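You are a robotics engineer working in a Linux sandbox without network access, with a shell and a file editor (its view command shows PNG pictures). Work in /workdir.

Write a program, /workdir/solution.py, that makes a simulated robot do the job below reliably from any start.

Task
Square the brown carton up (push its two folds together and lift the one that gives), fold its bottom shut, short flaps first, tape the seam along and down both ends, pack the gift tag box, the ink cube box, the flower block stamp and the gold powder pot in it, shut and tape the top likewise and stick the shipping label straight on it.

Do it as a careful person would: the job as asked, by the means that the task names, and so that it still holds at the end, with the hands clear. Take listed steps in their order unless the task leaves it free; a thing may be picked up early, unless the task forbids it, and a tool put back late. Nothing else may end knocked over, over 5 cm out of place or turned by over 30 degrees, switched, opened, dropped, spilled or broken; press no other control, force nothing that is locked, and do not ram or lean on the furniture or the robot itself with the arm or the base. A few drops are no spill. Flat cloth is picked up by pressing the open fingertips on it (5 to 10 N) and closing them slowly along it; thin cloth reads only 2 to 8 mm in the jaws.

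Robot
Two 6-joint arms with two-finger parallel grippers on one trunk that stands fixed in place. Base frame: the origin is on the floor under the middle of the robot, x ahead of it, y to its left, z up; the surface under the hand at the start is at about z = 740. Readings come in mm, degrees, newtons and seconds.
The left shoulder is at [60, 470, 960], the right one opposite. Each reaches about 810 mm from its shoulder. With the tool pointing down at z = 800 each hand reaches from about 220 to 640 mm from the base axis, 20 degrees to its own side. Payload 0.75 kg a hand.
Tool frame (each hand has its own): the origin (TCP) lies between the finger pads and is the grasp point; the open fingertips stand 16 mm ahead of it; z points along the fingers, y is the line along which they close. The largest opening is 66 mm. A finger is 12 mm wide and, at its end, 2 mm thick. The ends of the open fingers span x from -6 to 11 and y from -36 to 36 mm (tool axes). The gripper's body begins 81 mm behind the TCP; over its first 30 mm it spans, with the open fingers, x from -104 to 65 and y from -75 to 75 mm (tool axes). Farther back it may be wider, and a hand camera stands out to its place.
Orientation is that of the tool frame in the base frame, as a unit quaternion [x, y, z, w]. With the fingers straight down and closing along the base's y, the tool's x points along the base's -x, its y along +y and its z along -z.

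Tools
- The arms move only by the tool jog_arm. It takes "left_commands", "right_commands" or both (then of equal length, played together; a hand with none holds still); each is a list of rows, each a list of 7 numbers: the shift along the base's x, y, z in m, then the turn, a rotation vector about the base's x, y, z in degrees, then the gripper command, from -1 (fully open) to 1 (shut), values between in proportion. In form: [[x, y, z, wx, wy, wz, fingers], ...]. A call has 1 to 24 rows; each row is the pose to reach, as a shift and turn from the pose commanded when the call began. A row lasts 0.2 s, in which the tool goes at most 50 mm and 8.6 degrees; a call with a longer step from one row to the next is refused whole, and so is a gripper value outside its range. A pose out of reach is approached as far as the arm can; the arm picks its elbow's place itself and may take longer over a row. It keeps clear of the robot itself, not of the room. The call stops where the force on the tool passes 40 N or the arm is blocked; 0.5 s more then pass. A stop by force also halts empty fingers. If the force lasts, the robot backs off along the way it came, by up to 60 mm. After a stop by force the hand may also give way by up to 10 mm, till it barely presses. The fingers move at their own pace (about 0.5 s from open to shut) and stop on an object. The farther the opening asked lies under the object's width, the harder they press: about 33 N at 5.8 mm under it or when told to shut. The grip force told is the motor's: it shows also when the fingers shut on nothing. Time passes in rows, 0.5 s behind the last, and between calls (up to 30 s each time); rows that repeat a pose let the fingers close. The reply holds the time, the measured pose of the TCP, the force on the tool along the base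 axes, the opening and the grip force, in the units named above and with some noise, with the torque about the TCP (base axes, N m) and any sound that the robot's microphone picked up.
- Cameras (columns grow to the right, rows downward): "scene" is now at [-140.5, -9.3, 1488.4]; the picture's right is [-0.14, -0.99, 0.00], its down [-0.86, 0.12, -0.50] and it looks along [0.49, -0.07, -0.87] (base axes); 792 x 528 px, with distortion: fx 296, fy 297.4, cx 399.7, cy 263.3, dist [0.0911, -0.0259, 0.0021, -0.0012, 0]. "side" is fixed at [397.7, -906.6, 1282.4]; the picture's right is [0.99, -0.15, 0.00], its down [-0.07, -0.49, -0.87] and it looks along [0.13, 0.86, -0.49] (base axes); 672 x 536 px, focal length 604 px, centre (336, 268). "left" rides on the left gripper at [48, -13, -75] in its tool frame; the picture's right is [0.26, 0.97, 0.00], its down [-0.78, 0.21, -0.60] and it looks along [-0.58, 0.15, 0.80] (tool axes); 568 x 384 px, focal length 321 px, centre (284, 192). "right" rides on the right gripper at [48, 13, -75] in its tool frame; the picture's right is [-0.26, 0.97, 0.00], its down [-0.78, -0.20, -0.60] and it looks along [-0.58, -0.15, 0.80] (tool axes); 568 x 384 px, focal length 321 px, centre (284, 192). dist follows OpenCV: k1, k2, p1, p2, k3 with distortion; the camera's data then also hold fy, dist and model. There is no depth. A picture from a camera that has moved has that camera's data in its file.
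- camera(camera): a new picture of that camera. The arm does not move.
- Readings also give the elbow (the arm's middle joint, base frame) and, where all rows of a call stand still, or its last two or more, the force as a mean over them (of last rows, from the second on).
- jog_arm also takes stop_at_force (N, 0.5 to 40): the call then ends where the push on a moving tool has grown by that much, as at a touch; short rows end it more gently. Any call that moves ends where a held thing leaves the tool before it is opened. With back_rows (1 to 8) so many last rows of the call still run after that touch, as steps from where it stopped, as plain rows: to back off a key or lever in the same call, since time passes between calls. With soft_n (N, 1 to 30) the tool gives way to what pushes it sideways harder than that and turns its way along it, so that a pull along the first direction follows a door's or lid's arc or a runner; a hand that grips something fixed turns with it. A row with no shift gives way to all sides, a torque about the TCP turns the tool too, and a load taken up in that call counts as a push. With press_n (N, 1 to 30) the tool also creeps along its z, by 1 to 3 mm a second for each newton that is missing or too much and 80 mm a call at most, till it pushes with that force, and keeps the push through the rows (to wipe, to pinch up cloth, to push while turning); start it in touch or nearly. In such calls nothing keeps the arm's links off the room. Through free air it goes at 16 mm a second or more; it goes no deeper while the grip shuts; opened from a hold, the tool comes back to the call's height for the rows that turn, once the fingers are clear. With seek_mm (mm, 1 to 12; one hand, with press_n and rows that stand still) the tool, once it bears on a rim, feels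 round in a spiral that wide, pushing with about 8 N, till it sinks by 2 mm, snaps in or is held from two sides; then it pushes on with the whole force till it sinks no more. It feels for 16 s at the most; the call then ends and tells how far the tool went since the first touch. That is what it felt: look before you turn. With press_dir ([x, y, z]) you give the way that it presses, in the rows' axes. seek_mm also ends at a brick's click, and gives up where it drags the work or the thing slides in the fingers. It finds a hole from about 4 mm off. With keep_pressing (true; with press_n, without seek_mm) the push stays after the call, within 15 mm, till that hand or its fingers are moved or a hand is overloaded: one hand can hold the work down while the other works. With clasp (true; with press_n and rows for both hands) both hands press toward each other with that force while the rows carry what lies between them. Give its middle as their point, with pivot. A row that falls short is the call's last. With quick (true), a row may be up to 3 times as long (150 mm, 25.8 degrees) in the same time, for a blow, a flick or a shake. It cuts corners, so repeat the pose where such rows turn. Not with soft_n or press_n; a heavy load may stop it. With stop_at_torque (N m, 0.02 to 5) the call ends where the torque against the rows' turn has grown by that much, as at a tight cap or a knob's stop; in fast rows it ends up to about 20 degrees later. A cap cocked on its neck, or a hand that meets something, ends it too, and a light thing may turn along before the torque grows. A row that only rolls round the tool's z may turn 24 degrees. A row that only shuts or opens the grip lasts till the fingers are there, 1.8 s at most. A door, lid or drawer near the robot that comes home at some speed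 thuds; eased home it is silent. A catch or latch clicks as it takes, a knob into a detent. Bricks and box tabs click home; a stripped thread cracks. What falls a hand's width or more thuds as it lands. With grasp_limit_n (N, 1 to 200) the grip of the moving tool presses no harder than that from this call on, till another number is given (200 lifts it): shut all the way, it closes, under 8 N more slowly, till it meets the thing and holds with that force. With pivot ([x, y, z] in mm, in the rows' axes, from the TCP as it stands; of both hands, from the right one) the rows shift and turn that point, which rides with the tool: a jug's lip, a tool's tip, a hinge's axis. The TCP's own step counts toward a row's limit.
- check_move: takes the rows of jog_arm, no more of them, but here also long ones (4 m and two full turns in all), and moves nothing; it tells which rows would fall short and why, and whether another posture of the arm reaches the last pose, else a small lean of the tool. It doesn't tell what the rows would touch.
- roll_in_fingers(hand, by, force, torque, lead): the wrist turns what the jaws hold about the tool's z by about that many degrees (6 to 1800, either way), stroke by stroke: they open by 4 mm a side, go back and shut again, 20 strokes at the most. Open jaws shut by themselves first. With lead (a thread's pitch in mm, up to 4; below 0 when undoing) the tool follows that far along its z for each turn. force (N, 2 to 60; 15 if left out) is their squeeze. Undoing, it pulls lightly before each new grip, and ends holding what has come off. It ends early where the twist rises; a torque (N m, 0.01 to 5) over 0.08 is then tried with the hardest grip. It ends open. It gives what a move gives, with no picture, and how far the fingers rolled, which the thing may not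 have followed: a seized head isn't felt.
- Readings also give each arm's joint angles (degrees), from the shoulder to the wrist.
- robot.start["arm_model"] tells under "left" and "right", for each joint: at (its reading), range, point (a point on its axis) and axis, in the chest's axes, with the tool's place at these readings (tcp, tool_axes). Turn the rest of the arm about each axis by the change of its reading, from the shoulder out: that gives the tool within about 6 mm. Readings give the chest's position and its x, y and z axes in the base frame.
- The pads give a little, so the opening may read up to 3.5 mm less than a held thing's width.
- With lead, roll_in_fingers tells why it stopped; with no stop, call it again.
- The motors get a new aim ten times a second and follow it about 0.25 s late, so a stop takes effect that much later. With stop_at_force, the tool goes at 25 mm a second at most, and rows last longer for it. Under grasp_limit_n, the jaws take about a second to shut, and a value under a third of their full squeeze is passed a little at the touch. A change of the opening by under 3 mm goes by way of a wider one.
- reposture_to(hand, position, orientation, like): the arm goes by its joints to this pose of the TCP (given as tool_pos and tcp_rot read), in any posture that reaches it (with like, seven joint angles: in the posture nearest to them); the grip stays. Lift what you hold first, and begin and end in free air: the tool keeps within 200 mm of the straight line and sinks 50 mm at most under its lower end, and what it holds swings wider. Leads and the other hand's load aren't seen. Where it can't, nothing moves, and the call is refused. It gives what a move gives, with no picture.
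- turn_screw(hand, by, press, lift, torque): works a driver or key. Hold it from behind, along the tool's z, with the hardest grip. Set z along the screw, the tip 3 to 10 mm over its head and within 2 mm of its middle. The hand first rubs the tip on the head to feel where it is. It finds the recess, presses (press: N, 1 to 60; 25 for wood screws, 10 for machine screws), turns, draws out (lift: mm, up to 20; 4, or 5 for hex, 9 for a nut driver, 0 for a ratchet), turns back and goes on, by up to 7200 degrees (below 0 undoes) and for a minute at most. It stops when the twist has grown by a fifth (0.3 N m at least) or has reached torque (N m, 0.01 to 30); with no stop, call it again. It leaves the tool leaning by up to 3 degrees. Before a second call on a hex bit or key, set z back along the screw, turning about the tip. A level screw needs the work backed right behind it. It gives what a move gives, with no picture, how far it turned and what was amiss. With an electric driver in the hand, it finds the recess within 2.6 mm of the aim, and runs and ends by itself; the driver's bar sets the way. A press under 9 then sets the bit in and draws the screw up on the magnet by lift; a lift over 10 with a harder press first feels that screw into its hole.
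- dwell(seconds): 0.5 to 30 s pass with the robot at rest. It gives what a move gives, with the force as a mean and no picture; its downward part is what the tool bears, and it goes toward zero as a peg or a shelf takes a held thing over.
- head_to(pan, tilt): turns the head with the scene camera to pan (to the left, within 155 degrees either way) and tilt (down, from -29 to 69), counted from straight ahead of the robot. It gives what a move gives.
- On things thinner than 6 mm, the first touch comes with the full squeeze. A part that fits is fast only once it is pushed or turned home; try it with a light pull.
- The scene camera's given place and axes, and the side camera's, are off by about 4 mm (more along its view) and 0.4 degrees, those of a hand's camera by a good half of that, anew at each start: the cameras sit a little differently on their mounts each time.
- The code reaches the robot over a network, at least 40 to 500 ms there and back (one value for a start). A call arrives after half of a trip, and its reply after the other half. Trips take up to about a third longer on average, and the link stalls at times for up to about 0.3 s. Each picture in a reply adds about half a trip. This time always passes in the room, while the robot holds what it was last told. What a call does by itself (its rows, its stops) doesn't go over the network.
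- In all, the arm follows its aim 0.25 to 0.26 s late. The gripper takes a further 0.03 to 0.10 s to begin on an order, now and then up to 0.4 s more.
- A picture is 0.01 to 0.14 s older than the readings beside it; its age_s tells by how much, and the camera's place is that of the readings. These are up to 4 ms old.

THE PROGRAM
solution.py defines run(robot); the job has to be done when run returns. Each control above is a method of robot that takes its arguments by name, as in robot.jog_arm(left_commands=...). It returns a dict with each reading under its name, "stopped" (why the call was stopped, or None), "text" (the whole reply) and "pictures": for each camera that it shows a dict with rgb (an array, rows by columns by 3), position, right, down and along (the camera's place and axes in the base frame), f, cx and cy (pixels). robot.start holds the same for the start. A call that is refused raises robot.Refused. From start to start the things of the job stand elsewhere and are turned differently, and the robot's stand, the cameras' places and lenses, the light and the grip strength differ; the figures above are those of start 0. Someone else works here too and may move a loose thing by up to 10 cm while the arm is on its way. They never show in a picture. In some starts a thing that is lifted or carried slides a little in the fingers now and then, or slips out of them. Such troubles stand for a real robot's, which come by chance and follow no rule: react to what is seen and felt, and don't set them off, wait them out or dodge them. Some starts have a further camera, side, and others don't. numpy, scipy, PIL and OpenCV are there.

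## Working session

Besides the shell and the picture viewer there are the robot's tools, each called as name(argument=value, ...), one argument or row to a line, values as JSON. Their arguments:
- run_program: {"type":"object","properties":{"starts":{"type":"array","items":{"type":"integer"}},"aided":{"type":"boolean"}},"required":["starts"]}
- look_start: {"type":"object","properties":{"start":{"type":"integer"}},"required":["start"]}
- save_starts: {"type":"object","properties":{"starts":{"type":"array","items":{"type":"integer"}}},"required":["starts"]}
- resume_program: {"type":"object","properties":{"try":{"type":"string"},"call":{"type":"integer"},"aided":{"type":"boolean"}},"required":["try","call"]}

Start 0 reads:
t: 0.0
left_tool_pos: [447.1, 372.9, 1058.3]
left_tcp_rot: [0.001, 1.0, 0.002, -0.006]
left_contact_force: [-0.1, 0.2, 0.1]
left_ft_torque: [0.0, -0.02, 0.0]
left_gripper_width: 66.0
left_finger_force: 0.0
left_joint angles: [14.1, 8.2, 0.0, 79.9, -0.1, 92.6, 14.0]
left_elbow: [158.9, 444.9, 1248.1]
right_tool_pos: [289.3, -21.5, 1042.8]
right_tcp_rot: [-0.001, 1.0, -0.006, -0.004]
right_contact_force: [0.2, -0.3, 0.7]
right_ft_torque: [-0.03, -0.03, -0.03]
right_gripper_width: 66.0
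right_finger_force: 0.0
right_joint angles: [62.9, 33.1, 0.0, 44.7, 0.0, 103.1, 62.7]
right_elbow: [156.9, -279.9, 1179.0]
chest position: [-0.1, -0.1, 960.1]
chest axes: [[1.0, 0.0, 0.0], [0.0, 1.0, 0.0], [0.0, 0.0, 1.0]]
head pan, tilt: [-8.0, 60.1]
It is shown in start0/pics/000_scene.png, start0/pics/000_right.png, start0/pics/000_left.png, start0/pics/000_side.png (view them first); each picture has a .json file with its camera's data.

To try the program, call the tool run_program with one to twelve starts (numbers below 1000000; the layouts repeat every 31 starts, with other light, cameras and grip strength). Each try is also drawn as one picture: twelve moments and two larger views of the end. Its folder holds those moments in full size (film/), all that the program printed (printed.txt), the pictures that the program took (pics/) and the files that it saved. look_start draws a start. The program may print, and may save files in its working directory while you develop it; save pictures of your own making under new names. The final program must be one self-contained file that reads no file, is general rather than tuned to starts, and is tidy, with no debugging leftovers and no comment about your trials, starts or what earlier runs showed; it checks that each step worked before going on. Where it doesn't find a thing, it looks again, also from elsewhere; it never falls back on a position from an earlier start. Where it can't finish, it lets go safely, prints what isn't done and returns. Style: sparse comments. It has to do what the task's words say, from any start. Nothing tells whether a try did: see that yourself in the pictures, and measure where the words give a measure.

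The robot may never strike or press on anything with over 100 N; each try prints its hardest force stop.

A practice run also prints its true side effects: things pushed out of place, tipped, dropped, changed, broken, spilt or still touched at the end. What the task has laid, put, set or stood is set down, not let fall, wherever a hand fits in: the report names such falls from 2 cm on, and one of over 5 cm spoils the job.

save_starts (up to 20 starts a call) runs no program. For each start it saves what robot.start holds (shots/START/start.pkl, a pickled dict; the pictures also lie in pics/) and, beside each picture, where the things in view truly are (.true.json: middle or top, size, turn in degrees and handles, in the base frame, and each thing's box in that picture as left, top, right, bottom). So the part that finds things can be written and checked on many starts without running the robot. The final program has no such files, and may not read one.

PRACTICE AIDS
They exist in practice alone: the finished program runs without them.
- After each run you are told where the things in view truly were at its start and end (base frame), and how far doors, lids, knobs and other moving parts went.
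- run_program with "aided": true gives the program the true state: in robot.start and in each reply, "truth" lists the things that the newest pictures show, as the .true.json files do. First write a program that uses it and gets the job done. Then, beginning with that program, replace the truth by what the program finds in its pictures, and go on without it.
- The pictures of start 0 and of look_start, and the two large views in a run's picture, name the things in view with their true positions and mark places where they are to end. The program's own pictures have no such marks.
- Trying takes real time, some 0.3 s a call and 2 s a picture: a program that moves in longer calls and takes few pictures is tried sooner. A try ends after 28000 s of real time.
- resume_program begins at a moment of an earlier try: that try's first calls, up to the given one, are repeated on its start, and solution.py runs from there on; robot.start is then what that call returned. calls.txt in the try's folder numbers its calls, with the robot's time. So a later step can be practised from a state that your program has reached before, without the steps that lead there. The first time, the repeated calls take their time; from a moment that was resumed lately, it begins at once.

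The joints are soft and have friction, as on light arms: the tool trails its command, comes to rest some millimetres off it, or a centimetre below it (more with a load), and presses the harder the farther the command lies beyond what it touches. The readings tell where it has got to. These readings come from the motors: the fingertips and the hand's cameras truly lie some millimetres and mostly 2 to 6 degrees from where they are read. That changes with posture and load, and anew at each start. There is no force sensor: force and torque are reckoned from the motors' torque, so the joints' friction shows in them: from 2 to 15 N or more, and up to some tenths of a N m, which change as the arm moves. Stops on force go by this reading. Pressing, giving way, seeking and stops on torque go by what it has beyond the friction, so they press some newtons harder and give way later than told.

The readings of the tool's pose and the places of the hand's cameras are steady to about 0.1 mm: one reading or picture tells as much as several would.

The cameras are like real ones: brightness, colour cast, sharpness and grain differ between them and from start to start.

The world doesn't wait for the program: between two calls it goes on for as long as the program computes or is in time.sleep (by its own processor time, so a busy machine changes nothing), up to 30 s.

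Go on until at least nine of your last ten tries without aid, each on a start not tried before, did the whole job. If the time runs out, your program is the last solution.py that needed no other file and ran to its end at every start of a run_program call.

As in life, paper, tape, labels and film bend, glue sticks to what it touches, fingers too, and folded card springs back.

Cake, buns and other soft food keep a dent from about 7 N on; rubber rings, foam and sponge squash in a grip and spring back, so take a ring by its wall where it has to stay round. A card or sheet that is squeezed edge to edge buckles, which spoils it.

```bash
cd /workdir; ls -laR . | head -50; for f in start0/pics/*.json; do echo $f; cat $f; echo; done; nproc; free -g; python3 -V; pip list 2>/dev/null
```

```text
.:
total 16
drwxr-xr-x  4 agent agent 4096 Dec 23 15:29 .
drwxr-xr-x 22 root  root  4096 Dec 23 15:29 ..
drwxr-xr-x  2 agent agent 4096 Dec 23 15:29 pics
drwxr-xr-x  3 agent agent 4096 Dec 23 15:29 start0

./pics:
total 8
drwxr-xr-x 2 agent agent 4096 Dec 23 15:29 .
drwxr-xr-x 4 agent agent 4096 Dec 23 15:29 ..

./start0:
total 12
drwxr-xr-x 3 agent agent 4096 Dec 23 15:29 .
drwxr-xr-x 4 agent agent 4096 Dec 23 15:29 ..
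drwxr-xr-x 2 agent agent 4096 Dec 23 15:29 pics

./start0/pics:
total 1724
drwxr-xr-x 2 agent agent   4096 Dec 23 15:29 .
drwxr-xr-x 3 agent agent   4096 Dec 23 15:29 ..
-rw-r--r-- 1 agent agent    195 Jan  1  1970 000_left.json
-rw-r--r-- 1 agent agent 334932 Jan  1  1970 000_left.png
-rw-r--r-- 1 agent agent    196 Jan  1  1970 000_right.json
-rw-r--r-- 1 agent agent 310602 Jan  1  1970 000_right.png
-rw-r--r-- 1 agent agent    275 Jan  1  1970 000_scene.json
-rw-r--r-- 1 agent agent 514995 Jan  1  1970 000_scene.png
-rw-r--r-- 1 agent agent    197 Jan  1  1970 000_side.json
-rw-r--r-- 1 agent agent 575461 Jan  1  1970 000_side.png
start0/pics/000_left.json
{"position": [400.9, 359.4, 1134.2], "right": [-0.2551, 0.9669, 0.0067], "down": [0.7824, 0.2023, 0.5891], "along": [0.5682, 0.1555, -0.808], "f": 320.6, "cx": 284.0, "cy": 192.0, "age_s": 0.054}
start0/pics/000_right.json
{"position": [241.8, -9.1, 1117.6], "right": [0.2536, 0.9672, -0.0143], "down": [0.7798, -0.1957, 0.5946], "along": [0.5723, -0.162, -0.8038], "f": 320.6, "cx": 284.0, "cy": 192.0, "age_s": 0.037}
start0/pics/000_scene.json
{"position": [-140.5, -9.3, 1488.4], "right": [-0.1392, -0.9903, 0.0], "down": [-0.8585, 0.1207, -0.4984], "along": [0.4935, -0.0694, -0.867], "f": 296.0, "cx": 399.7, "cy": 263.3, "fy": 297.4, "dist": [0.0911, -0.0259, 0.0021, -0.0012, 0], "model": "radial", "age_s": 0.042}
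start0/pics/000_side.json
{"position": [397.7, -906.6, 1282.4], "right": [0.9889, -0.1484, 0.0], "down": [-0.0732, -0.4878, -0.8699], "along": [0.1291, 0.8603, -0.4932], "f": 603.9, "cx": 336.0, "cy": 268.0, "age_s": 0.034}
2
               total        used        free      shared  buff/cache   available
Mem:               3           0           3           0           0           3
Swap:              0           0           0
Python 3.13.15
```

View /workdir/start0/pics/000_scene.png

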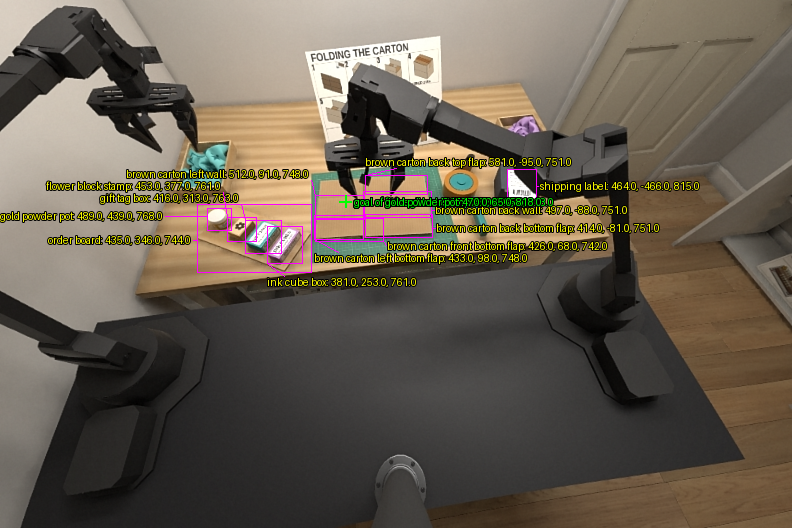

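View /workdir/start0/pics/000_right.png

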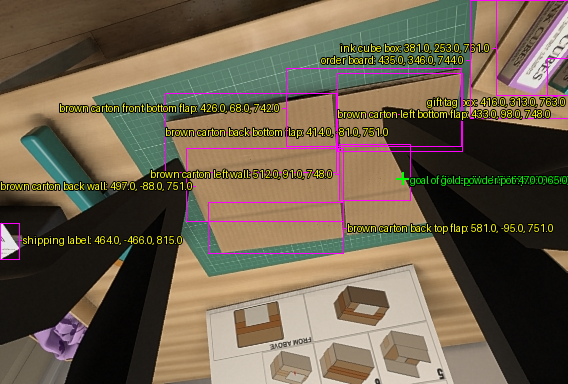

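View /workdir/start0/pics/000_left.png

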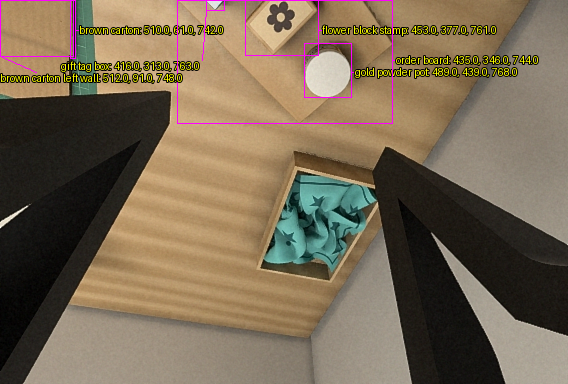

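View /workdir/start0/pics/000_side.png

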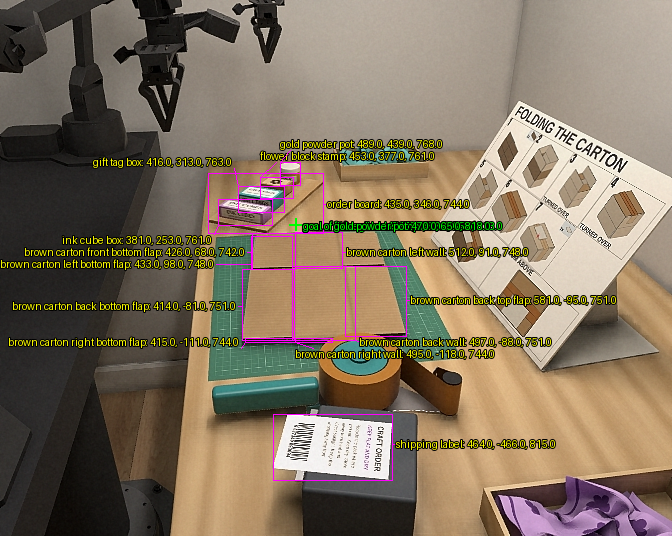

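save_starts(
  starts=[0,1,2,3,4,5,6,7,8,9,10,11,12,13,14,15,16,17,18,19],
)

```text
shots/0: start.pkl, pics/000_scene.true.json, pics/000_right.true.json, pics/000_left.true.json, pics/000_side.true.json
shots/1: start.pkl, pics/000_scene.true.json, pics/000_right.true.json, pics/000_left.true.json, pics/000_side.true.json
shots/2: start.pkl, pics/000_scene.true.json, pics/000_right.true.json, pics/000_left.true.json, pics/000_side.true.json
shots/3: start.pkl, pics/000_scene.true.json, pics/000_right.true.json, pics/000_left.true.json, pics/000_side.true.json
shots/4: start.pkl, pics/000_scene.true.json, pics/000_right.true.json, pics/000_left.true.json, pics/000_side.true.json
shots/5: start.pkl, pics/000_scene.true.json, pics/000_right.true.json, pics/000_left.true.json, pics/000_side.true.json
shots/6: start.pkl, pics/000_scene.true.json, pics/000_right.true.json, pics/000_left.true.json, pics/000_side.true.json
shots/7: start.pkl, pics/000_scene.true.json, pics/000_right.true.json, pics/000_left.true.json, pics/000_side.true.json
shots/8: start.pkl, pics/000_scene.true.json, pics/000_right.true.json, pics/000_left.true.json, pics/000_side.true.json
shots/9: start.pkl, pics/000_scene.true.json, pics/000_right.true.json, pics/000_left.true.json, pics/000_side.true.json
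shots/10: start.pkl, pics/000_scene.true.json, pics/000_right.true.json, pics/000_left.true.json, pics/000_side.true.json
shots/11: start.pkl, pics/000_scene.true.json, pics/000_right.true.json, pics/000_left.true.json, pics/000_side.true.json
shots/12: start.pkl, pics/000_scene.true.json, pics/000_right.true.json, pics/000_left.true.json, pics/000_side.true.json
shots/13: start.pkl, pics/000_scene.true.json, pics/000_right.true.json, pics/000_left.true.json, pics/000_side.true.json
shots/14: start.pkl, pics/000_scene.true.json, pics/000_right.true.json, pics/000_left.true.json, pics/000_side.true.json
shots/15: start.pkl, pics/000_scene.true.json, pics/000_right.true.json, pics/000_left.true.json, pics/000_side.true.json
shots/16: start.pkl, pics/000_scene.true.json, pics/000_right.true.json, pics/000_left.true.json, pics/000_side.true.json
shots/17: start.pkl, pics/000_scene.true.json, pics/000_right.true.json, pics/000_left.true.json, pics/000_side.true.json
shots/18: start.pkl, pics/000_scene.true.json, pics/000_right.true.json, pics/000_left.true.json, pics/000_side.true.json
shots/19: start.pkl, pics/000_scene.true.json, pics/000_right.true.json, pics/000_left.true.json, pics/000_side.true.json
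```

look_start(
  start=1,
)

```text
t: 0.0
left_tool_pos: [359.8, 302.3, 1080.4]
left_tcp_rot: [0.001, 1.0, 0.003, -0.004]
left_contact_force: [-0.3, 0.5, -0.2]
left_ft_torque: [0.01, -0.03, 0.01]
left_gripper_width: 66.1
left_finger_force: 0.1
left_joint angles: [29.2, -2.6, 0.0, 89.2, 0.0, 94.0, 29.0]
left_elbow: [99.9, 447.9, 1262.0]
right_tool_pos: [352.1, -34.6, 993.5]
right_tcp_rot: [0.0, 1.0, -0.005, -0.003]
right_contact_force: [-1.7, -1.3, -0.2]
right_ft_torque: [0.03, 0.0, 0.01]
right_gripper_width: 66.1
right_finger_force: 0.0
right_joint angles: [56.2, 37.1, 0.0, 47.2, 0.0, 96.4, 56.1]
right_elbow: [187.0, -280.0, 1162.7]
chest position: [0.2, 0.1, 959.8]
chest axes: [[1.0, 0.0, 0.0], [0.0, 1.0, 0.0], [0.0, 0.0, 1.0]]
head pan, tilt: [-6.0, 58.3]
pictures: runs/002_start1/pics/000_scene.png, runs/002_start1/pics/000_right.png, runs/002_start1/pics/000_left.png, runs/002_start1/pics/000_side.png
```

```bash
cd /workdir; ls shots/0/pics; for c in scene side right; do echo $c; cat shots/0/pics/000_$c.true.json; echo; done; python3 -c "
import pickle,numpy as np,scipy,cv2,PIL
print(np.__version__,scipy.__version__,cv2.__version__)
s=pickle.load(open('shots/0/start.pkl','rb'))
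for k,v in s.items():
    if k!='pictures': print(k,v)
for k,v in s['pictures'].items(): print(k,{a:(b if a!='rgb' else b.shape) for a,b in v.items()})
"; which gcc cc g++; python3 -c "import numba" ; python3 -c "import matplotlib"
```

```text
000_left.json
000_left.png
000_left.true.json
000_right.json
000_right.png
000_right.true.json
000_scene.json
000_scene.png
000_scene.true.json
000_side.json
000_side.png
000_side.true.json
scene
{"time_s": 0.0, "things": [{"name": "brown carton", "centre": [510.0, 61.0, 742.0], "size": [210.0, 91.0, 4.0], "yaw": -95.0, "tilt": 0, "foot_top_z": [740.0, 743.0]}, {"name": "gift tag box", "centre": [416.0, 313.0, 763.0], "size": [84.0, 52.0, 30.0], "yaw": -30.0, "tilt": 0, "foot_top_z": [748.0, 778.0], "box": [245, 220, 281, 253]}, {"name": "brown carton inside", "top": [470.0, 65.0, 818.0], "size": [198.0, 138.0], "yaw": -95.0}, {"name": "ink cube box", "centre": [381.0, 253.0, 761.0], "size": [104.0, 38.0, 26.0], "yaw": -30.0, "tilt": 0, "foot_top_z": [748.0, 774.0], "box": [267, 226, 302, 263]}, {"name": "flower block stamp", "centre": [453.0, 377.0, 761.0], "size": [62.0, 42.0, 27.0], "yaw": -30.0, "tilt": 0, "foot_top_z": [748.0, 775.0], "box": [227, 217, 256, 241]}, {"name": "gold powder pot", "centre": [489.0, 439.0, 768.0], "size": [48.0, 48.0, 41.0], "yaw": -30.0, "tilt": 0, "foot_top_z": [748.0, 789.0], "box": [207, 208, 231, 230]}, {"name": "shipping label", "centre": [464.0, -466.0, 815.0], "size": [76.0, 114.0, 0.0], "yaw": -106.0, "tilt": 0, "foot_top_z": [814.0, 816.0], "box": [507, 169, 536, 200]}, {"name": "order board", "centre": [435.0, 346.0, 744.0], "size": [140.0, 290.0, 8.0], "yaw": -30.0, "tilt": 0, "foot_top_z": [740.0, 748.0], "box": [197, 204, 311, 272]}, {"name": "brown carton back bottom flap", "centre":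 [414.0, -81.0, 751.0], "handles": [[381.0, -113.0, 751.0]], "moves": "turns", "axis": [-0.08, -1.0, 0.0], "pivot": [452.0, -84.0, 751.0], "now": 0.0, "shut_open": [90.0, 0.0], "box": [365, 214, 432, 237]}, {"name": "brown carton right bottom flap", "centre": [415.0, -111.0, 744.0], "handles": [[388.0, -85.0, 744.0]], "moves": "turns", "axis": [0.08, 1.0, -0.03], "pivot": [453.0, -115.0, 744.0], "now": -0.0, "shut_open": [90.0, 0.0]}, {"name": "brown carton front bottom flap", "centre": [426.0, 68.0, 742.0], "handles": [[399.0, 105.0, 742.0]], "moves": "turns", "axis": [0.08, 1.0, 0.0], "pivot": [464.0, 65.0, 742.0], "now": 0.0, "shut_open": [90.0, 0.0], "box": [315, 218, 383, 241]}, {"name": "brown carton left bottom flap", "centre": [433.0, 98.0, 748.0], "handles": [[401.0, 77.0, 749.0]], "moves": "turns", "axis": [-0.08, -1.0, 0.03], "pivot": [471.0, 95.0, 748.0], "now": 0.0, "shut_open": [90.0, 0.0], "box": [314, 215, 363, 239]}, {"name": "brown carton back wall", "centre": [497.0, -88.0, 751.0], "moves": "turns", "axis": [-1.0, 0.08, 0.0], "pivot": [489.0, -193.0, 749.0], "now": 178.0, "shut_open": [90.0, 0.0], "box": [363, 191, 431, 217]}, {"name": "brown carton right wall", "centre": [495.0, -118.0, 744.0], "moves": "turns", "axis": [-1.0, 0.08, 0.0], "pivot": [501.0, -43.0, 743.0], "now": 2.0, "shut_open": [90.0, 0.0]}, {"name": "brown carton left wall", "centre": [512.0, 91.0, 748.0], "moves": "turns", "axis": [-1.0, 0.08, 0.0], "pivot": [506.0, 17.0, 749.0], "now": 2.0, "shut_open": [90.0, 0.0], "box": [315, 195, 364, 219]}, {"name": "brown carton back top flap", "centre": [581.0, -95.0, 751.0], "handles": [[611.0, -97.0, 751.0]], "moves": "turns", "axis": [0.08, 1.0, 0.0], "pivot": [543.0, -92.0, 751.0], "now": 0.0, "shut_open": [90.0, 0.0], "box": [365, 175,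 427, 194]}]}
side
{"time_s": 0.0, "things": [{"name": "brown carton", "centre": [510.0, 61.0, 742.0], "size": [210.0, 91.0, 4.0], "yaw": -95.0, "tilt": 0, "foot_top_z": [740.0, 743.0]}, {"name": "gift tag box", "centre": [416.0, 313.0, 763.0], "size": [84.0, 52.0, 30.0], "yaw": -30.0, "tilt": 0, "foot_top_z": [748.0, 778.0], "box": [238, 186, 284, 212]}, {"name": "brown carton inside", "top": [470.0, 65.0, 818.0], "size": [198.0, 138.0], "yaw": -95.0}, {"name": "ink cube box", "centre": [381.0, 253.0, 761.0], "size": [104.0, 38.0, 26.0], "yaw": -30.0, "tilt": 0, "foot_top_z": [748.0, 774.0], "box": [218, 199, 272, 225]}, {"name": "flower block stamp", "centre": [453.0, 377.0, 761.0], "size": [62.0, 42.0, 27.0], "yaw": -30.0, "tilt": 0, "foot_top_z": [748.0, 775.0], "box": [260, 177, 293, 198]}, {"name": "gold powder pot", "centre": [489.0, 439.0, 768.0], "size": [48.0, 48.0, 41.0], "yaw": -30.0, "tilt": 0, "foot_top_z": [748.0, 789.0], "box": [280, 162, 300, 185]}, {"name": "shipping label", "centre": [464.0, -466.0, 815.0], "size": [76.0, 114.0, 0.0], "yaw": -106.0, "tilt": 0, "foot_top_z": [814.0, 816.0], "box": [273, 414, 392, 480]}, {"name": "order board", "centre": [435.0, 346.0, 744.0], "size": [140.0, 290.0, 8.0], "yaw": -30.0, "tilt": 0, "foot_top_z": [740.0, 748.0], "box": [208, 173, 323, 233]}, {"name": "brown carton back bottom flap", "centre": [414.0, -81.0, 751.0], "handles": [[381.0, -113.0, 751.0]], "moves": "turns", "axis": [-0.08, -1.0, 0.0], "pivot": [452.0, -84.0, 751.0], "now": 0.0, "shut_open": [90.0, 0.0], "box": [242, 269, 294, 340]}, {"name": "brown carton right bottom flap", "centre": [415.0, -111.0, 744.0], "handles": [[388.0, -85.0, 744.0]], "moves": "turns", "axis": [0.08, 1.0, -0.03], "pivot": [453.0, -115.0, 744.0], "now": -0.0, "shut_open":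 [90.0, 0.0], "box": [245, 338, 295, 342]}, {"name": "brown carton front bottom flap", "centre": [426.0, 68.0, 742.0], "handles": [[399.0, 105.0, 742.0]], "moves": "turns", "axis": [0.08, 1.0, 0.0], "pivot": [464.0, 65.0, 742.0], "now": 0.0, "shut_open": [90.0, 0.0], "box": [251, 236, 292, 269]}, {"name": "brown carton left bottom flap", "centre": [433.0, 98.0, 748.0], "handles": [[401.0, 77.0, 749.0]], "moves": "turns", "axis": [-0.08, -1.0, 0.03], "pivot": [471.0, 95.0, 748.0], "now": 0.0, "shut_open": [90.0, 0.0], "box": [252, 233, 295, 269]}, {"name": "brown carton back wall", "centre": [497.0, -88.0, 751.0], "moves": "turns", "axis": [-1.0, 0.08, 0.0], "pivot": [489.0, -193.0, 749.0], "now": 178.0, "shut_open": [90.0, 0.0], "box": [292, 266, 355, 340]}, {"name": "brown carton right wall", "centre": [495.0, -118.0, 744.0], "moves": "turns", "axis": [-1.0, 0.08, 0.0], "pivot": [501.0, -43.0, 743.0], "now": 2.0, "shut_open": [90.0, 0.0], "box": [295, 338, 332, 342]}, {"name": "brown carton left wall", "centre": [512.0, 91.0, 748.0], "moves": "turns", "axis": [-1.0, 0.08, 0.0], "pivot": [506.0, 17.0, 749.0], "now": 2.0, "shut_open": [90.0, 0.0], "box": [295, 232, 342, 268]}, {"name": "brown carton back top flap", "centre": [581.0, -95.0, 751.0], "handles": [[611.0, -97.0, 751.0]], "moves": "turns", "axis": [0.08, 1.0, 0.0], "pivot": [543.0, -92.0, 751.0], "now": 0.0, "shut_open": [90.0, 0.0], "box": [345, 266, 406, 336]}]}
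right
{"time_s": 0.0, "things": [{"name": "brown carton", "centre": [510.0, 61.0, 742.0], "size": [210.0, 91.0, 4.0], "yaw": -95.0, "tilt": 0, "foot_top_z": [740.0, 743.0]}, {"name": "gift tag box", "centre": [416.0, 313.0, 763.0], "size": [84.0, 52.0, 30.0], "yaw": -30.0, "tilt": 0, "foot_top_z": [748.0, 778.0], "box": [547, 58, 568, 95]}, {"name": "brown carton inside", "top": [470.0, 65.0, 818.0], "size": [198.0, 138.0], "yaw": -95.0}, {"name": "ink cube box", "centre": [381.0, 253.0, 761.0], "size": [104.0, 38.0, 26.0], "yaw": -30.0, "tilt": 0, "foot_top_z": [748.0, 774.0], "box": [496, 0, 568, 95]}, {"name": "flower block stamp", "centre": [453.0, 377.0, 761.0], "size": [62.0, 42.0, 27.0], "yaw": -30.0, "tilt": 0, "foot_top_z": [748.0, 775.0]}, {"name": "gold powder pot", "centre": [489.0, 439.0, 768.0], "size": [48.0, 48.0, 41.0], "yaw": -30.0, "tilt": 0, "foot_top_z": [748.0, 789.0]}, {"name": "shipping label", "centre": [464.0, -466.0, 815.0], "size": [76.0, 114.0, 0.0], "yaw": -106.0, "tilt": 0, "foot_top_z": [814.0, 816.0], "box": [0, 223, 19, 259]}, {"name": "order board", "centre": [435.0, 346.0, 744.0], "size": [140.0, 290.0, 8.0], "yaw": -30.0, "tilt": 0, "foot_top_z": [740.0, 748.0], "box": [470, 0, 568, 118]}, {"name": "brown carton back bottom flap", "centre": [414.0, -81.0, 751.0], "handles": [[381.0, -113.0, 751.0]], "moves": "turns", "axis": [-0.08, -1.0, 0.0], "pivot": [452.0, -84.0, 751.0], "now": 0.0, "shut_open": [90.0, 0.0], "box": [165, 93, 336, 172]}, {"name": "brown carton right bottom flap", "centre": [415.0, -111.0, 744.0], "handles": [[388.0, -85.0, 744.0]], "moves": "turns", "axis": [0.08, 1.0, -0.03], "pivot": [453.0, -115.0, 744.0], "now": -0.0, "shut_open": [90.0, 0.0]}, {"name": "brown carton front bottom flap", "centre": [426.0, 68.0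, 742.0], "handles": [[399.0, 105.0, 742.0]], "moves": "turns", "axis": [0.08, 1.0, 0.0], "pivot": [464.0, 65.0, 742.0], "now": 0.0, "shut_open": [90.0, 0.0], "box": [286, 68, 461, 146]}, {"name": "brown carton left bottom flap", "centre": [433.0, 98.0, 748.0], "handles": [[401.0, 77.0, 749.0]], "moves": "turns", "axis": [-0.08, -1.0, 0.03], "pivot": [471.0, 95.0, 748.0], "now": 0.0, "shut_open": [90.0, 0.0], "box": [337, 73, 462, 151]}, {"name": "brown carton back wall", "centre": [497.0, -88.0, 751.0], "moves": "turns", "axis": [-1.0, 0.08, 0.0], "pivot": [489.0, -193.0, 749.0], "now": 178.0, "shut_open": [90.0, 0.0], "box": [186, 148, 343, 221]}, {"name": "brown carton right wall", "centre": [495.0, -118.0, 744.0], "moves": "turns", "axis": [-1.0, 0.08, 0.0], "pivot": [501.0, -43.0, 743.0], "now": 2.0, "shut_open": [90.0, 0.0]}, {"name": "brown carton left wall", "centre": [512.0, 91.0, 748.0], "moves": "turns", "axis": [-1.0, 0.08, 0.0], "pivot": [506.0, 17.0, 749.0], "now": 2.0, "shut_open": [90.0, 0.0], "box": [339, 144, 410, 200]}, {"name": "brown carton back top flap", "centre": [581.0, -95.0, 751.0], "handles": [[611.0, -97.0, 751.0]], "moves": "turns", "axis": [0.08, 1.0, 0.0], "pivot": [543.0, -92.0, 751.0], "now": 0.0, "shut_open": [90.0, 0.0], "box": [208, 202, 343, 253]}]}
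2.3.5 1.16.1 4.12.0
stopped None
text t: 0.0
left_tool_pos: [447.1, 372.9, 1058.3]
left_tcp_rot: [0.001, 1.0, 0.002, -0.006]
left_contact_force: [-0.1, 0.2, 0.1]
left_ft_torque: [0.0, -0.02, 0.0]
left_gripper_width: 66.0
left_finger_force: 0.0
left_joint angles: [14.1, 8.2, 0.0, 79.9, -0.1, 92.6, 14.0]
left_elbow: [158.9, 444.9, 1248.1]
right_tool_pos: [289.3, -21.5, 1042.8]
right_tcp_rot: [-0.001, 1.0, -0.006, -0.004]
right_contact_force: [0.2, -0.3, 0.7]
right_ft_torque: [-0.03, -0.03, -0.03]
right_gripper_width: 66.0
right_finger_force: 0.0
right_joint angles: [62.9, 33.1, 0.0, 44.7, 0.0, 103.1, 62.7]
right_elbow: [156.9, -279.9, 1179.0]
chest position: [-0.1, -0.1, 960.1]
chest axes: [[1.0, 0.0, 0.0], [0.0, 1.0, 0.0], [0.0, 0.0, 1.0]]
head pan, tilt: [-8.0, 60.1]
t 0.0
left_tool_pos [447.1, 372.9, 1058.3]
left_tcp_rot [0.001, 1.0, 0.002, -0.006]
left_contact_force [-0.1, 0.2, 0.1]
left_ft_torque [0.0, -0.02, 0.0]
left_gripper_width 66.0
left_finger_force 0.0
left_joint angles [14.1, 8.2, 0.0, 79.9, -0.1, 92.6, 14.0]
left_elbow [158.9, 444.9, 1248.1]
right_tool_pos [289.3, -21.5, 1042.8]
right_tcp_rot [-0.001, 1.0, -0.006, -0.004]
right_contact_force [0.2, -0.3, 0.7]
right_ft_torque [-0.03, -0.03, -0.03]
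right_gripper_width 66.0
right_finger_force 0.0
right_joint angles [62.9, 33.1, 0.0, 44.7, 0.0, 103.1, 62.7]
right_elbow [156.9, -279.9, 1179.0]
chest position [-0.1, -0.1, 960.1]
chest axes [[1.0, 0.0, 0.0], [0.0, 1.0, 0.0], [0.0, 0.0, 1.0]]
head pan, tilt [-8.0, 60.1]
arm_model {'left': {'at': [14.12, 8.25, 0.0, 79.9, -0.06, 92.6, 14.01], 'range': [[-175.0, 175.0], [-104.0, 70.0], [0.0, 0.0], [2.0, 178.0], [-175.0, 175.0], [-105.0, 126.0], [-175.0, 175.0]], 'point': [[60.0, 470.0, -48.0], [60.0, 470.0, 0.0], [60.0, 470.0, 0.0], [158.9, 445.1, 288.4], [352.7, 396.4, 294.8], [449.7, 372.0, 298.1], [448.4, 372.4, 193.3]], 'axis': [[0.0, 0.0, -1.0], [0.2439, 0.9698, 0.0], [0.0, 0.0, 0.0], [0.2439, 0.9698, 0.0], [-0.9693, 0.2438, -0.0324], [0.2439, 0.9698, 0.0011], [0.0123, -0.0042, 0.9999]], 'slides': [False, False, False, False, False, False, False], 'tcp': [447.3, 372.9, 98.3], 'tool_axes': [[-0.9999, 0.001, 0.0115], [0.001, 1.0, 0.0042], [-0.0115, 0.0042, -0.9999]]}, 'right': {'at': [62.91, 33.08, 0.0, 44.65, 0.05, 103.13, 62.75], 'range': [[-175.0, 175.0], [-104.0, 70.0], [0.0, 0.0], [2.0, 178.0], [-175.0, 175.0], [-105.0, 126.0], [-175.0, 175.0]], 'point': [[60.0, -470.0, -48.1], [60.0, -470.0, 0.0], [60.0, -470.0, 0.0], [157.3, -279.8, 218.9], [246.3, -105.8, 261.3], [290.8, -18.8, 282.6], [290.0, -20.2, 177.9]], 'axis': [[0.0, 0.0, 1.0], [-0.8903, 0.4554, 0.0], [0.0, 0.0, 0.0], [-0.8903, 0.4554, 0.0], [0.445, 0.8699, 0.2124], [-0.8903, 0.4553, 0.0008], [-0.0076, -0.013, -0.9999]], 'slides': [False, False, False, False, False, False, False], 'tcp': [289.4, -21.4, 82.9], 'tool_axes': [[-1.0, -0.0021, 0.0068], [-0.0022, 0.9999, -0.013], [-0.0068, -0.013, -0.9999]]}}
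scene {'position': array([-140.5,   -9.3, 1488.4]), 'right': array([-0.1392, -0.9903,  0.    ]), 'down': array([-0.8585,  0.1207, -0.4984]), 'along': array([ 0.4935, -0.0694, -0.867 ]), 'f': 296.0, 'cx': 399.7, 'cy': 263.3, 'fy': 297.4, 'dist': array([ 0.0911, -0.0259,  0.0021, -0.0012,  0.    ]), 'model': 'radial', 'age_s': 0.042, 'rgb': (528, 792, 3)}
right {'position': array([ 241.8,   -9.1, 1117.6]), 'right': array([ 0.2536,  0.9672, -0.0143]), 'down': array([ 0.7798, -0.1957,  0.5946]), 'along': array([ 0.5723, -0.162 , -0.8038]), 'f': 320.6, 'cx': 284.0, 'cy': 192.0, 'age_s': 0.037, 'rgb': (384, 568, 3)}
left {'position': array([ 400.9,  359.4, 1134.2]), 'right': array([-0.2551,  0.9669,  0.0067]), 'down': array([0.7824, 0.2023, 0.5891]), 'along': array([ 0.5682,  0.1555, -0.808 ]), 'f': 320.6, 'cx': 284.0, 'cy': 192.0, 'age_s': 0.054, 'rgb': (384, 568, 3)}
side {'position': array([ 397.7, -906.6, 1282.4]), 'right': array([ 0.9889, -0.1484,  0.    ]), 'down': array([-0.0732, -0.4878, -0.8699]), 'along': array([ 0.1291,  0.8603, -0.4932]), 'f': 603.9, 'cx': 336.0, 'cy': 268.0, 'age_s': 0.034, 'rgb': (536, 672, 3)}which: no gcc in (/usr/local/sbin:/usr/local/bin:/usr/sbin:/usr/bin:/sbin:/bin)
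which: no cc in (/usr/local/sbin:/usr/local/bin:/usr/sbin:/usr/bin:/sbin:/bin)
which: no g++ in (/usr/local/sbin:/usr/local/bin:/usr/sbin:/usr/bin:/sbin:/bin)
Traceback (most recent call last):
  File "<string>", line 1, in <module>
    import numba
ModuleNotFoundError: No module named 'numba'
Traceback (most recent call last):
  File "<string>", line 1, in <module>
    import matplotlib
ModuleNotFoundError: No module named 'matplotlib'
```

save_starts(
  starts=[20,21,22,23,24,25,26,27,28,29,30],
)

```text
shots/20: start.pkl, pics/000_scene.true.json, pics/000_right.true.json, pics/000_left.true.json, pics/000_side.true.json
shots/21: start.pkl, pics/000_scene.true.json, pics/000_right.true.json, pics/000_left.true.json, pics/000_side.true.json
shots/22: start.pkl, pics/000_scene.true.json, pics/000_right.true.json, pics/000_left.true.json, pics/000_side.true.json
shots/23: start.pkl, pics/000_scene.true.json, pics/000_right.true.json, pics/000_left.true.json, pics/000_side.true.json
shots/24: start.pkl, pics/000_scene.true.json, pics/000_right.true.json, pics/000_left.true.json, pics/000_side.true.json
shots/25: start.pkl, pics/000_scene.true.json, pics/000_right.true.json, pics/000_left.true.json, pics/000_side.true.json
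shots/26: start.pkl, pics/000_scene.true.json, pics/000_right.true.json, pics/000_left.true.json, pics/000_side.true.json
shots/27: start.pkl, pics/000_scene.true.json, pics/000_right.true.json, pics/000_left.true.json, pics/000_side.true.json
shots/28: start.pkl, pics/000_scene.true.json, pics/000_right.true.json, pics/000_left.true.json, pics/000_side.true.json
shots/29: start.pkl, pics/000_scene.true.json, pics/000_right.true.json, pics/000_left.true.json, pics/000_side.true.json
shots/30: start.pkl, pics/000_scene.true.json, pics/000_right.true.json, pics/000_left.true.json, pics/000_side.true.json
```

```bash
cd /workdir; mkdir -p v; cat > mont.py <<'E'
import sys,cv2,numpy as np
def mont(files,out,cols,crop=None,scale=1.0,labels=None):
    ims=[]
    for i,f in enumerate(files):
        im=cv2.imread(f) if isinstance(f,str) else f
        if im is None: continue
        if crop: im=im[crop[1]:crop[3],crop[0]:crop[2]]
        im=cv2.resize(im,None,fx=scale,fy=scale,interpolation=cv2.INTER_CUBIC if scale>1 else cv2.INTER_AREA)
        t=labels[i] if labels else (f.split('/')[-1] if isinstance(f,str) else str(i))
        cv2.putText(im,t,(3,14),0,0.5,(0,255,255),1)
        ims.append(im)
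    H=max(i.shape[0] for i in ims);W=max(i.shape[1] for i in ims)
    rows=(len(ims)+cols-1)//cols
    o=np.zeros((H*rows,W*cols,3),np.uint8)
    for k,im in enumerate(ims):
        o[k//cols*H:k//cols*H+im.shape[0],k%cols*W:k%cols*W+im.shape[1]]=im
    cv2.imwrite(out,o)
if __name__=='__main__':
    out,cols,scale=sys.argv[1],int(sys.argv[2]),float(sys.argv[3])
    a=sys.argv[4:];crop=None
    if a[0].count(',')==3: crop=[int(x) for x in a[0].split(',')];a=a[1:]
    mont(a,out,cols,crop,scale)
E
python3 -c "
from mont import *
mont([f'shots/{i}/pics/000_scene.png' for i in range(12)],'v/a.png',3,(130,20,660,320),1.1,[str(i) for i in range(12)])
mont(['shots/0/pics/000_side.png'],'v/b.png',1,None,2.2)
"
python3 - <<'E'
import json,os,pickle
for i in range(31):
    T={}
    for c in ['scene','side','left','right']:
        f=f'shots/{i}/pics/000_{c}.true.json'
        if os.path.exists(f):
            for t in json.load(open(f))['things']: T[t['name']]=t
    s=pickle.load(open(f'shots/{i}/start.pkl','rb'))
    def g(n):
        t=T.get(n)
        return '-' if t is None else f"{[int(x) for x in t.get('centre',t.get('top'))]} {t.get('yaw')} {[int(x) for x in t['size']]}"
    print(i,'side' in s['pictures'],'C',g('brown carton'),g('brown carton inside'),'L',g('shipping label'),'B',g('order board'))
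    print('    ',g('gift tag box'),g('ink cube box'),g('flower block stamp'),g('gold powder pot'), [n for n in T if 'carton' not in n and n not in('gift tag box','ink cube box','flower block stamp','gold powder pot','shipping label','order board')])
E
```

```text
0 True C [510, 61, 742] -95.0 [210, 91, 4] [470, 65, 818] -95.0 [198, 138] L [464, -466, 815] -106.0 [76, 114, 0] B [435, 346, 744] -30.0 [140, 290, 8]
     [416, 313, 763] -30.0 [84, 52, 30] [381, 253, 761] -30.0 [104, 38, 26] [453, 377, 761] -30.0 [62, 42, 27] [489, 439, 768] -30.0 [48, 48, 41] []
1 True C [486, 75, 742] -84.0 [210, 91, 4] [446, 71, 818] -84.0 [198, 138] L [450, -440, 815] -112.0 [76, 114, 0] B [412, 348, 744] 177.0 [140, 290, 8]
     [414, 386, 763] 177.0 [84, 52, 30] [417, 456, 761] 177.0 [104, 38, 26] [410, 312, 761] 177.0 [62, 42, 27] [407, 240, 768] 177.0 [48, 48, 41] []
2 True C [491, 62, 742] -102.0 [210, 91, 4] [452, 70, 818] -102.0 [198, 138] L [565, -439, 815] -99.0 [76, 114, 0] B -
     [548, 412, 763] -167.0 [84, 52, 30] [531, 480, 761] -167.0 [104, 38, 26] [565, 340, 761] -167.0 [62, 42, 27] [582, 270, 768] -167.0 [48, 48, 41] []
3 True C - [452, 124, 818] -179.0 [198, 138] L [362, -410, 815] -69.0 [76, 114, 0] B [382, 407, 744] -16.0 [140, 290, 8]
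     [372, 370, 763] -16.0 [84, 52, 30] [353, 303, 761] -16.0 [104, 38, 26] [391, 442, 761] -16.0 [62, 42, 27] [411, 511, 768] -16.0 [48, 48, 41] ['teal tape gun']
4 True C - [467, 88, 818] -104.0 [198, 138] L [464, -445, 815] -90.0 [76, 114, 0] B [406, 374, 744] 4.0 [140, 290, 8]
     [409, 336, 763] 4.0 [84, 52, 30] [414, 266, 761] 4.0 [104, 38, 26] [403, 410, 761] 4.0 [62, 42, 27] [398, 482, 768] 4.0 [48, 48, 41] []
5 True C [414, 180, 742] -122.0 [210, 91, 4] [381, 201, 818] -122.0 [198, 138] L [374, -347, 815] -95.0 [76, 114, 0] B [357, 498, 744] 15.0 [140, 290, 8]
     [367, 461, 763] 15.0 [84, 52, 30] [385, 393, 761] 15.0 [104, 38, 26] [348, 532, 761] 15.0 [62, 42, 27] [329, 602, 768] 15.0 [48, 48, 41] []
6 True C [440, 225, 742] -90.0 [210, 91, 4] [400, 225, 818] -90.0 [198, 138] L [464, -295, 815] -90.0 [76, 114, 0] B [368, 532, 744] -178.0 [140, 290, 8]
     [366, 570, 763] -178.0 [84, 52, 30] [364, 640, 761] -178.0 [104, 38, 26] [369, 496, 761] -178.0 [62, 42, 27] [372, 424, 768] -178.0 [48, 48, 41] ['teal tape gun']
7 True C - [459, 92, 818] -108.0 [198, 138] L [491, -456, 815] -89.0 [76, 114, 0] B -
     [589, 339, 763] -96.0 [84, 52, 30] [520, 346, 761] -96.0 [104, 38, 26] [663, 331, 761] -96.0 [62, 42, 27] [735, 324, 768] -96.0 [48, 48, 41] []
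8 True C [437, 188, 742] -83.0 [210, 91, 4] [398, 183, 818] -83.0 [198, 138] L [420, -302, 815] -112.0 [76, 114, 0] B -
     [641, 462, 763] 100.0 [84, 52, 30] [710, 473, 761] 100.0 [104, 38, 26] [568, 449, 761] 100.0 [62, 42, 27] [497, 437, 768] 100.0 [48, 48, 41] ['teal tape gun']
9 True C - [369, 109, 818] -74.0 [198, 138] L [446, -406, 815] -84.0 [76, 114, 0] B [599, 350, 744] -79.0 [140, 290, 8]
     [561, 342, 763] -79.0 [84, 52, 30] [493, 329, 761] -79.0 [104, 38, 26] [634, 357, 761] -79.0 [62, 42, 27] [705, 371, 768] -79.0 [48, 48, 41] ['teal tape gun']
10 True C - [332, 86, 818] -85.0 [198, 138] L [363, -406, 815] -99.0 [76, 114, 0] B [414, 390, 744] 76.0 [140, 290, 8]
     [451, 381, 763] 76.0 [84, 52, 30] [519, 364, 761] 76.0 [104, 38, 26] [379, 398, 761] 76.0 [62, 42, 27] [310, 416, 768] 76.0 [48, 48, 41] ['teal tape gun']
11 True C [452, 138, 742] -91.0 [210, 91, 4] [413, 139, 818] -91.0 [198, 138] L [455, -386, 815] -98.0 [76, 114, 0] B [574, 372, 744] -96.0 [140, 290, 8]
     [537, 376, 763] -96.0 [84, 52, 30] [467, 384, 761] -96.0 [104, 38, 26] [610, 368, 761] -96.0 [62, 42, 27] [682, 361, 768] -96.0 [48, 48, 41] []
12 True C [353, 133, 742] -103.0 [210, 91, 4] [314, 142, 818] -103.0 [198, 138] L [361, -404, 815] -87.0 [76, 114, 0] B -
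     [504, 379, 763] -106.0 [84, 52, 30] [437, 398, 761] -106.0 [104, 38, 26] [575, 358, 761] -106.0 [62, 42, 27] [644, 339, 768] -106.0 [48, 48, 41] []
13 True C [451, 120, 742] -88.0 [210, 91, 4] [412, 118, 818] -88.0 [198, 138] L [443, -380, 815] -95.0 [76, 114, 0] B [463, 358, 744] -111.0 [140, 290, 8]
     [428, 372, 763] -111.0 [84, 52, 30] [362, 397, 761] -111.0 [104, 38, 26] [497, 345, 761] -111.0 [62, 42, 27] [564, 319, 768] -111.0 [48, 48, 41] ['teal tape gun']
14 True C [461, 254, 742] -74.0 [210, 91, 4] [423, 243, 818] -74.0 [198, 138] L [463, -317, 815] -73.0 [76, 114, 0] B [508, 481, 744] 90.0 [140, 290, 8]
     [546, 481, 763] 90.0 [84, 52, 30] [616, 481, 761] 90.0 [104, 38, 26] [472, 482, 761] 90.0 [62, 42, 27] [400, 482, 768] 90.0 [48, 48, 41] []
15 True C [468, 118, 742] -86.0 [210, 91, 4] [429, 116, 818] -86.0 [198, 138] L [495, -401, 815] -108.0 [76, 114, 0] B [484, 395, 744] -89.0 [140, 290, 8]
     [446, 394, 763] -89.0 [84, 52, 30] [376, 392, 761] -89.0 [104, 38, 26] [520, 396, 761] -89.0 [62, 42, 27] [592, 397, 768] -89.0 [48, 48, 41] []
16 True C [503, 143, 742] -108.0 [210, 91, 4] [465, 156, 818] -108.0 [198, 138] L [499, -412, 815] -82.0 [76, 114, 0] B [510, 438, 744] 14.0 [140, 290, 8]
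     [519, 401, 763] 14.0 [84, 52, 30] [536, 333, 761] 14.0 [104, 38, 26] [501, 473, 761] 14.0 [62, 42, 27] [484, 543, 768] 14.0 [48, 48, 41] []
17 True C [351, 160, 742] -79.0 [210, 91, 4] [313, 153, 818] -79.0 [198, 138] L [395, -353, 815] -112.0 [76, 114, 0] B -
     [563, 390, 763] 88.0 [84, 52, 30] [633, 387, 761] 88.0 [104, 38, 26] [489, 392, 761] 88.0 [62, 42, 27] [417, 395, 768] 88.0 [48, 48, 41] []
18 True C [476, 60, 742] -84.0 [210, 91, 4] [436, 56, 818] -84.0 [198, 138] L [455, -444, 815] -80.0 [76, 114, 0] B -
     [508, 312, 763] 17.0 [84, 52, 30] [529, 245, 761] 17.0 [104, 38, 26] [486, 382, 761] 17.0 [62, 42, 27] [465, 451, 768] 17.0 [48, 48, 41] ['teal tape gun']
19 True C - [459, 229, 818] -100.0 [198, 138] L [459, -313, 815] -62.0 [76, 114, 0] B [427, 499, 744] -105.0 [140, 290, 8]
     [390, 509, 763] -105.0 [84, 52, 30] [322, 527, 761] -105.0 [104, 38, 26] [462, 490, 761] -105.0 [62, 42, 27] [531, 472, 768] -105.0 [48, 48, 41] ['teal tape gun']
20 True C - [460, 203, 818] -115.0 [198, 138] L [460, -382, 815] -66.0 [76, 114, 0] B [460, 418, 744] -87.0 [140, 290, 8]
     [422, 415, 763] -87.0 [84, 52, 30] [352, 412, 761] -87.0 [104, 38, 26] [496, 419, 761] -87.0 [62, 42, 27] [568, 423, 768] -87.0 [48, 48, 41] []
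21 True C [400, 215, 742] -108.0 [210, 91, 4] [362, 228, 818] -108.0 [198, 138] L [462, -297, 815] -75.0 [76, 114, 0] B [468, 436, 744] 98.0 [140, 290, 8]
     [506, 442, 763] 98.0 [84, 52, 30] [575, 451, 761] 98.0 [104, 38, 26] [433, 431, 761] 98.0 [62, 42, 27] [361, 422, 768] 98.0 [48, 48, 41] []
22 True C [440, 125, 742] -90.0 [210, 91, 4] [400, 125, 818] -90.0 [198, 138] L [464, -395, 815] -90.0 [76, 114, 0] B [374, 418, 744] 160.0 [140, 290, 8]
     [387, 454, 763] 160.0 [84, 52, 30] [411, 519, 761] 160.0 [104, 38, 26] [362, 384, 761] 160.0 [62, 42, 27] [337, 317, 768] 160.0 [48, 48, 41] []
23 True C [427, 197, 742] -90.0 [210, 91, 4] [388, 197, 818] -90.0 [198, 138] L [363, -341, 815] -83.0 [76, 114, 0] B -
     [411, 442, 763] -101.0 [84, 52, 30] [342, 454, 761] -101.0 [104, 38, 26] [484, 428, 761] -101.0 [62, 42, 27] [555, 415, 768] -101.0 [48, 48, 41] ['teal tape gun']
24 True C [476, 99, 742] -102.0 [210, 91, 4] [437, 107, 818] -102.0 [198, 138] L [458, -474, 815] -89.0 [76, 114, 0] B [492, 342, 744] -85.0 [140, 290, 8]
     [454, 339, 763] -85.0 [84, 52, 30] [385, 332, 761] -85.0 [104, 38, 26] [528, 345, 761] -85.0 [62, 42, 27] [600, 352, 768] -85.0 [48, 48, 41] []
25 True C [386, 119, 742] -25.0 [210, 91, 4] [369, 83, 818] -25.0 [198, 138] L [421, -349, 815] -80.0 [76, 114, 0] B -
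     [545, 420, 763] -82.0 [84, 52, 30] [475, 410, 761] -82.0 [104, 38, 26] [618, 431, 761] -82.0 [62, 42, 27] [689, 441, 768] -82.0 [48, 48, 41] ['teal tape gun']
26 True C - [301, 10, 818] -16.0 [198, 138] L [404, -452, 815] -111.0 [76, 114, 0] B [375, 401, 744] -160.0 [140, 290, 8]
     [361, 436, 763] -160.0 [84, 52, 30] [337, 502, 761] -160.0 [104, 38, 26] [387, 367, 761] -160.0 [62, 42, 27] [412, 299, 768] -160.0 [48, 48, 41] []
27 True C [447, 225, 742] -81.0 [210, 91, 4] [408, 219, 818] -81.0 [198, 138] L [454, -289, 815] -106.0 [76, 114, 0] B [530, 452, 744] 93.0 [140, 290, 8]
     [568, 454, 763] 93.0 [84, 52, 30] [638, 458, 761] 93.0 [104, 38, 26] [494, 450, 761] 93.0 [62, 42, 27] [422, 447, 768] 93.0 [48, 48, 41] ['teal tape gun']
28 True C [443, 176, 742] -101.0 [210, 91, 4] [404, 184, 818] -101.0 [198, 138] L [464, -345, 815] -90.0 [76, 114, 0] B [392, 479, 744] -168.0 [140, 290, 8]
     [384, 516, 763] -168.0 [84, 52, 30] [369, 585, 761] -168.0 [104, 38, 26] [399, 444, 761] -168.0 [62, 42, 27] [414, 374, 768] -168.0 [48, 48, 41] []
29 True C [487, 61, 742] -85.0 [210, 91, 4] [448, 58, 818] -85.0 [198, 138] L [516, -464, 815] -113.0 [76, 114, 0] B [408, 351, 744] 159.0 [140, 290, 8]
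     [421, 387, 763] 159.0 [84, 52, 30] [446, 452, 761] 159.0 [104, 38, 26] [395, 317, 761] 159.0 [62, 42, 27] [370, 250, 768] 159.0 [48, 48, 41] []
30 True C - [551, 197, 818] 178.0 [198, 138] L [395, -313, 815] -93.0 [76, 114, 0] B [383, 502, 744] 175.0 [140, 290, 8]
     [386, 540, 763] 175.0 [84, 52, 30] [393, 609, 761] 175.0 [104, 38, 26] [380, 466, 761] 175.0 [62, 42, 27] [373, 394, 768] 175.0 [48, 48, 41] ['teal tape gun']
```

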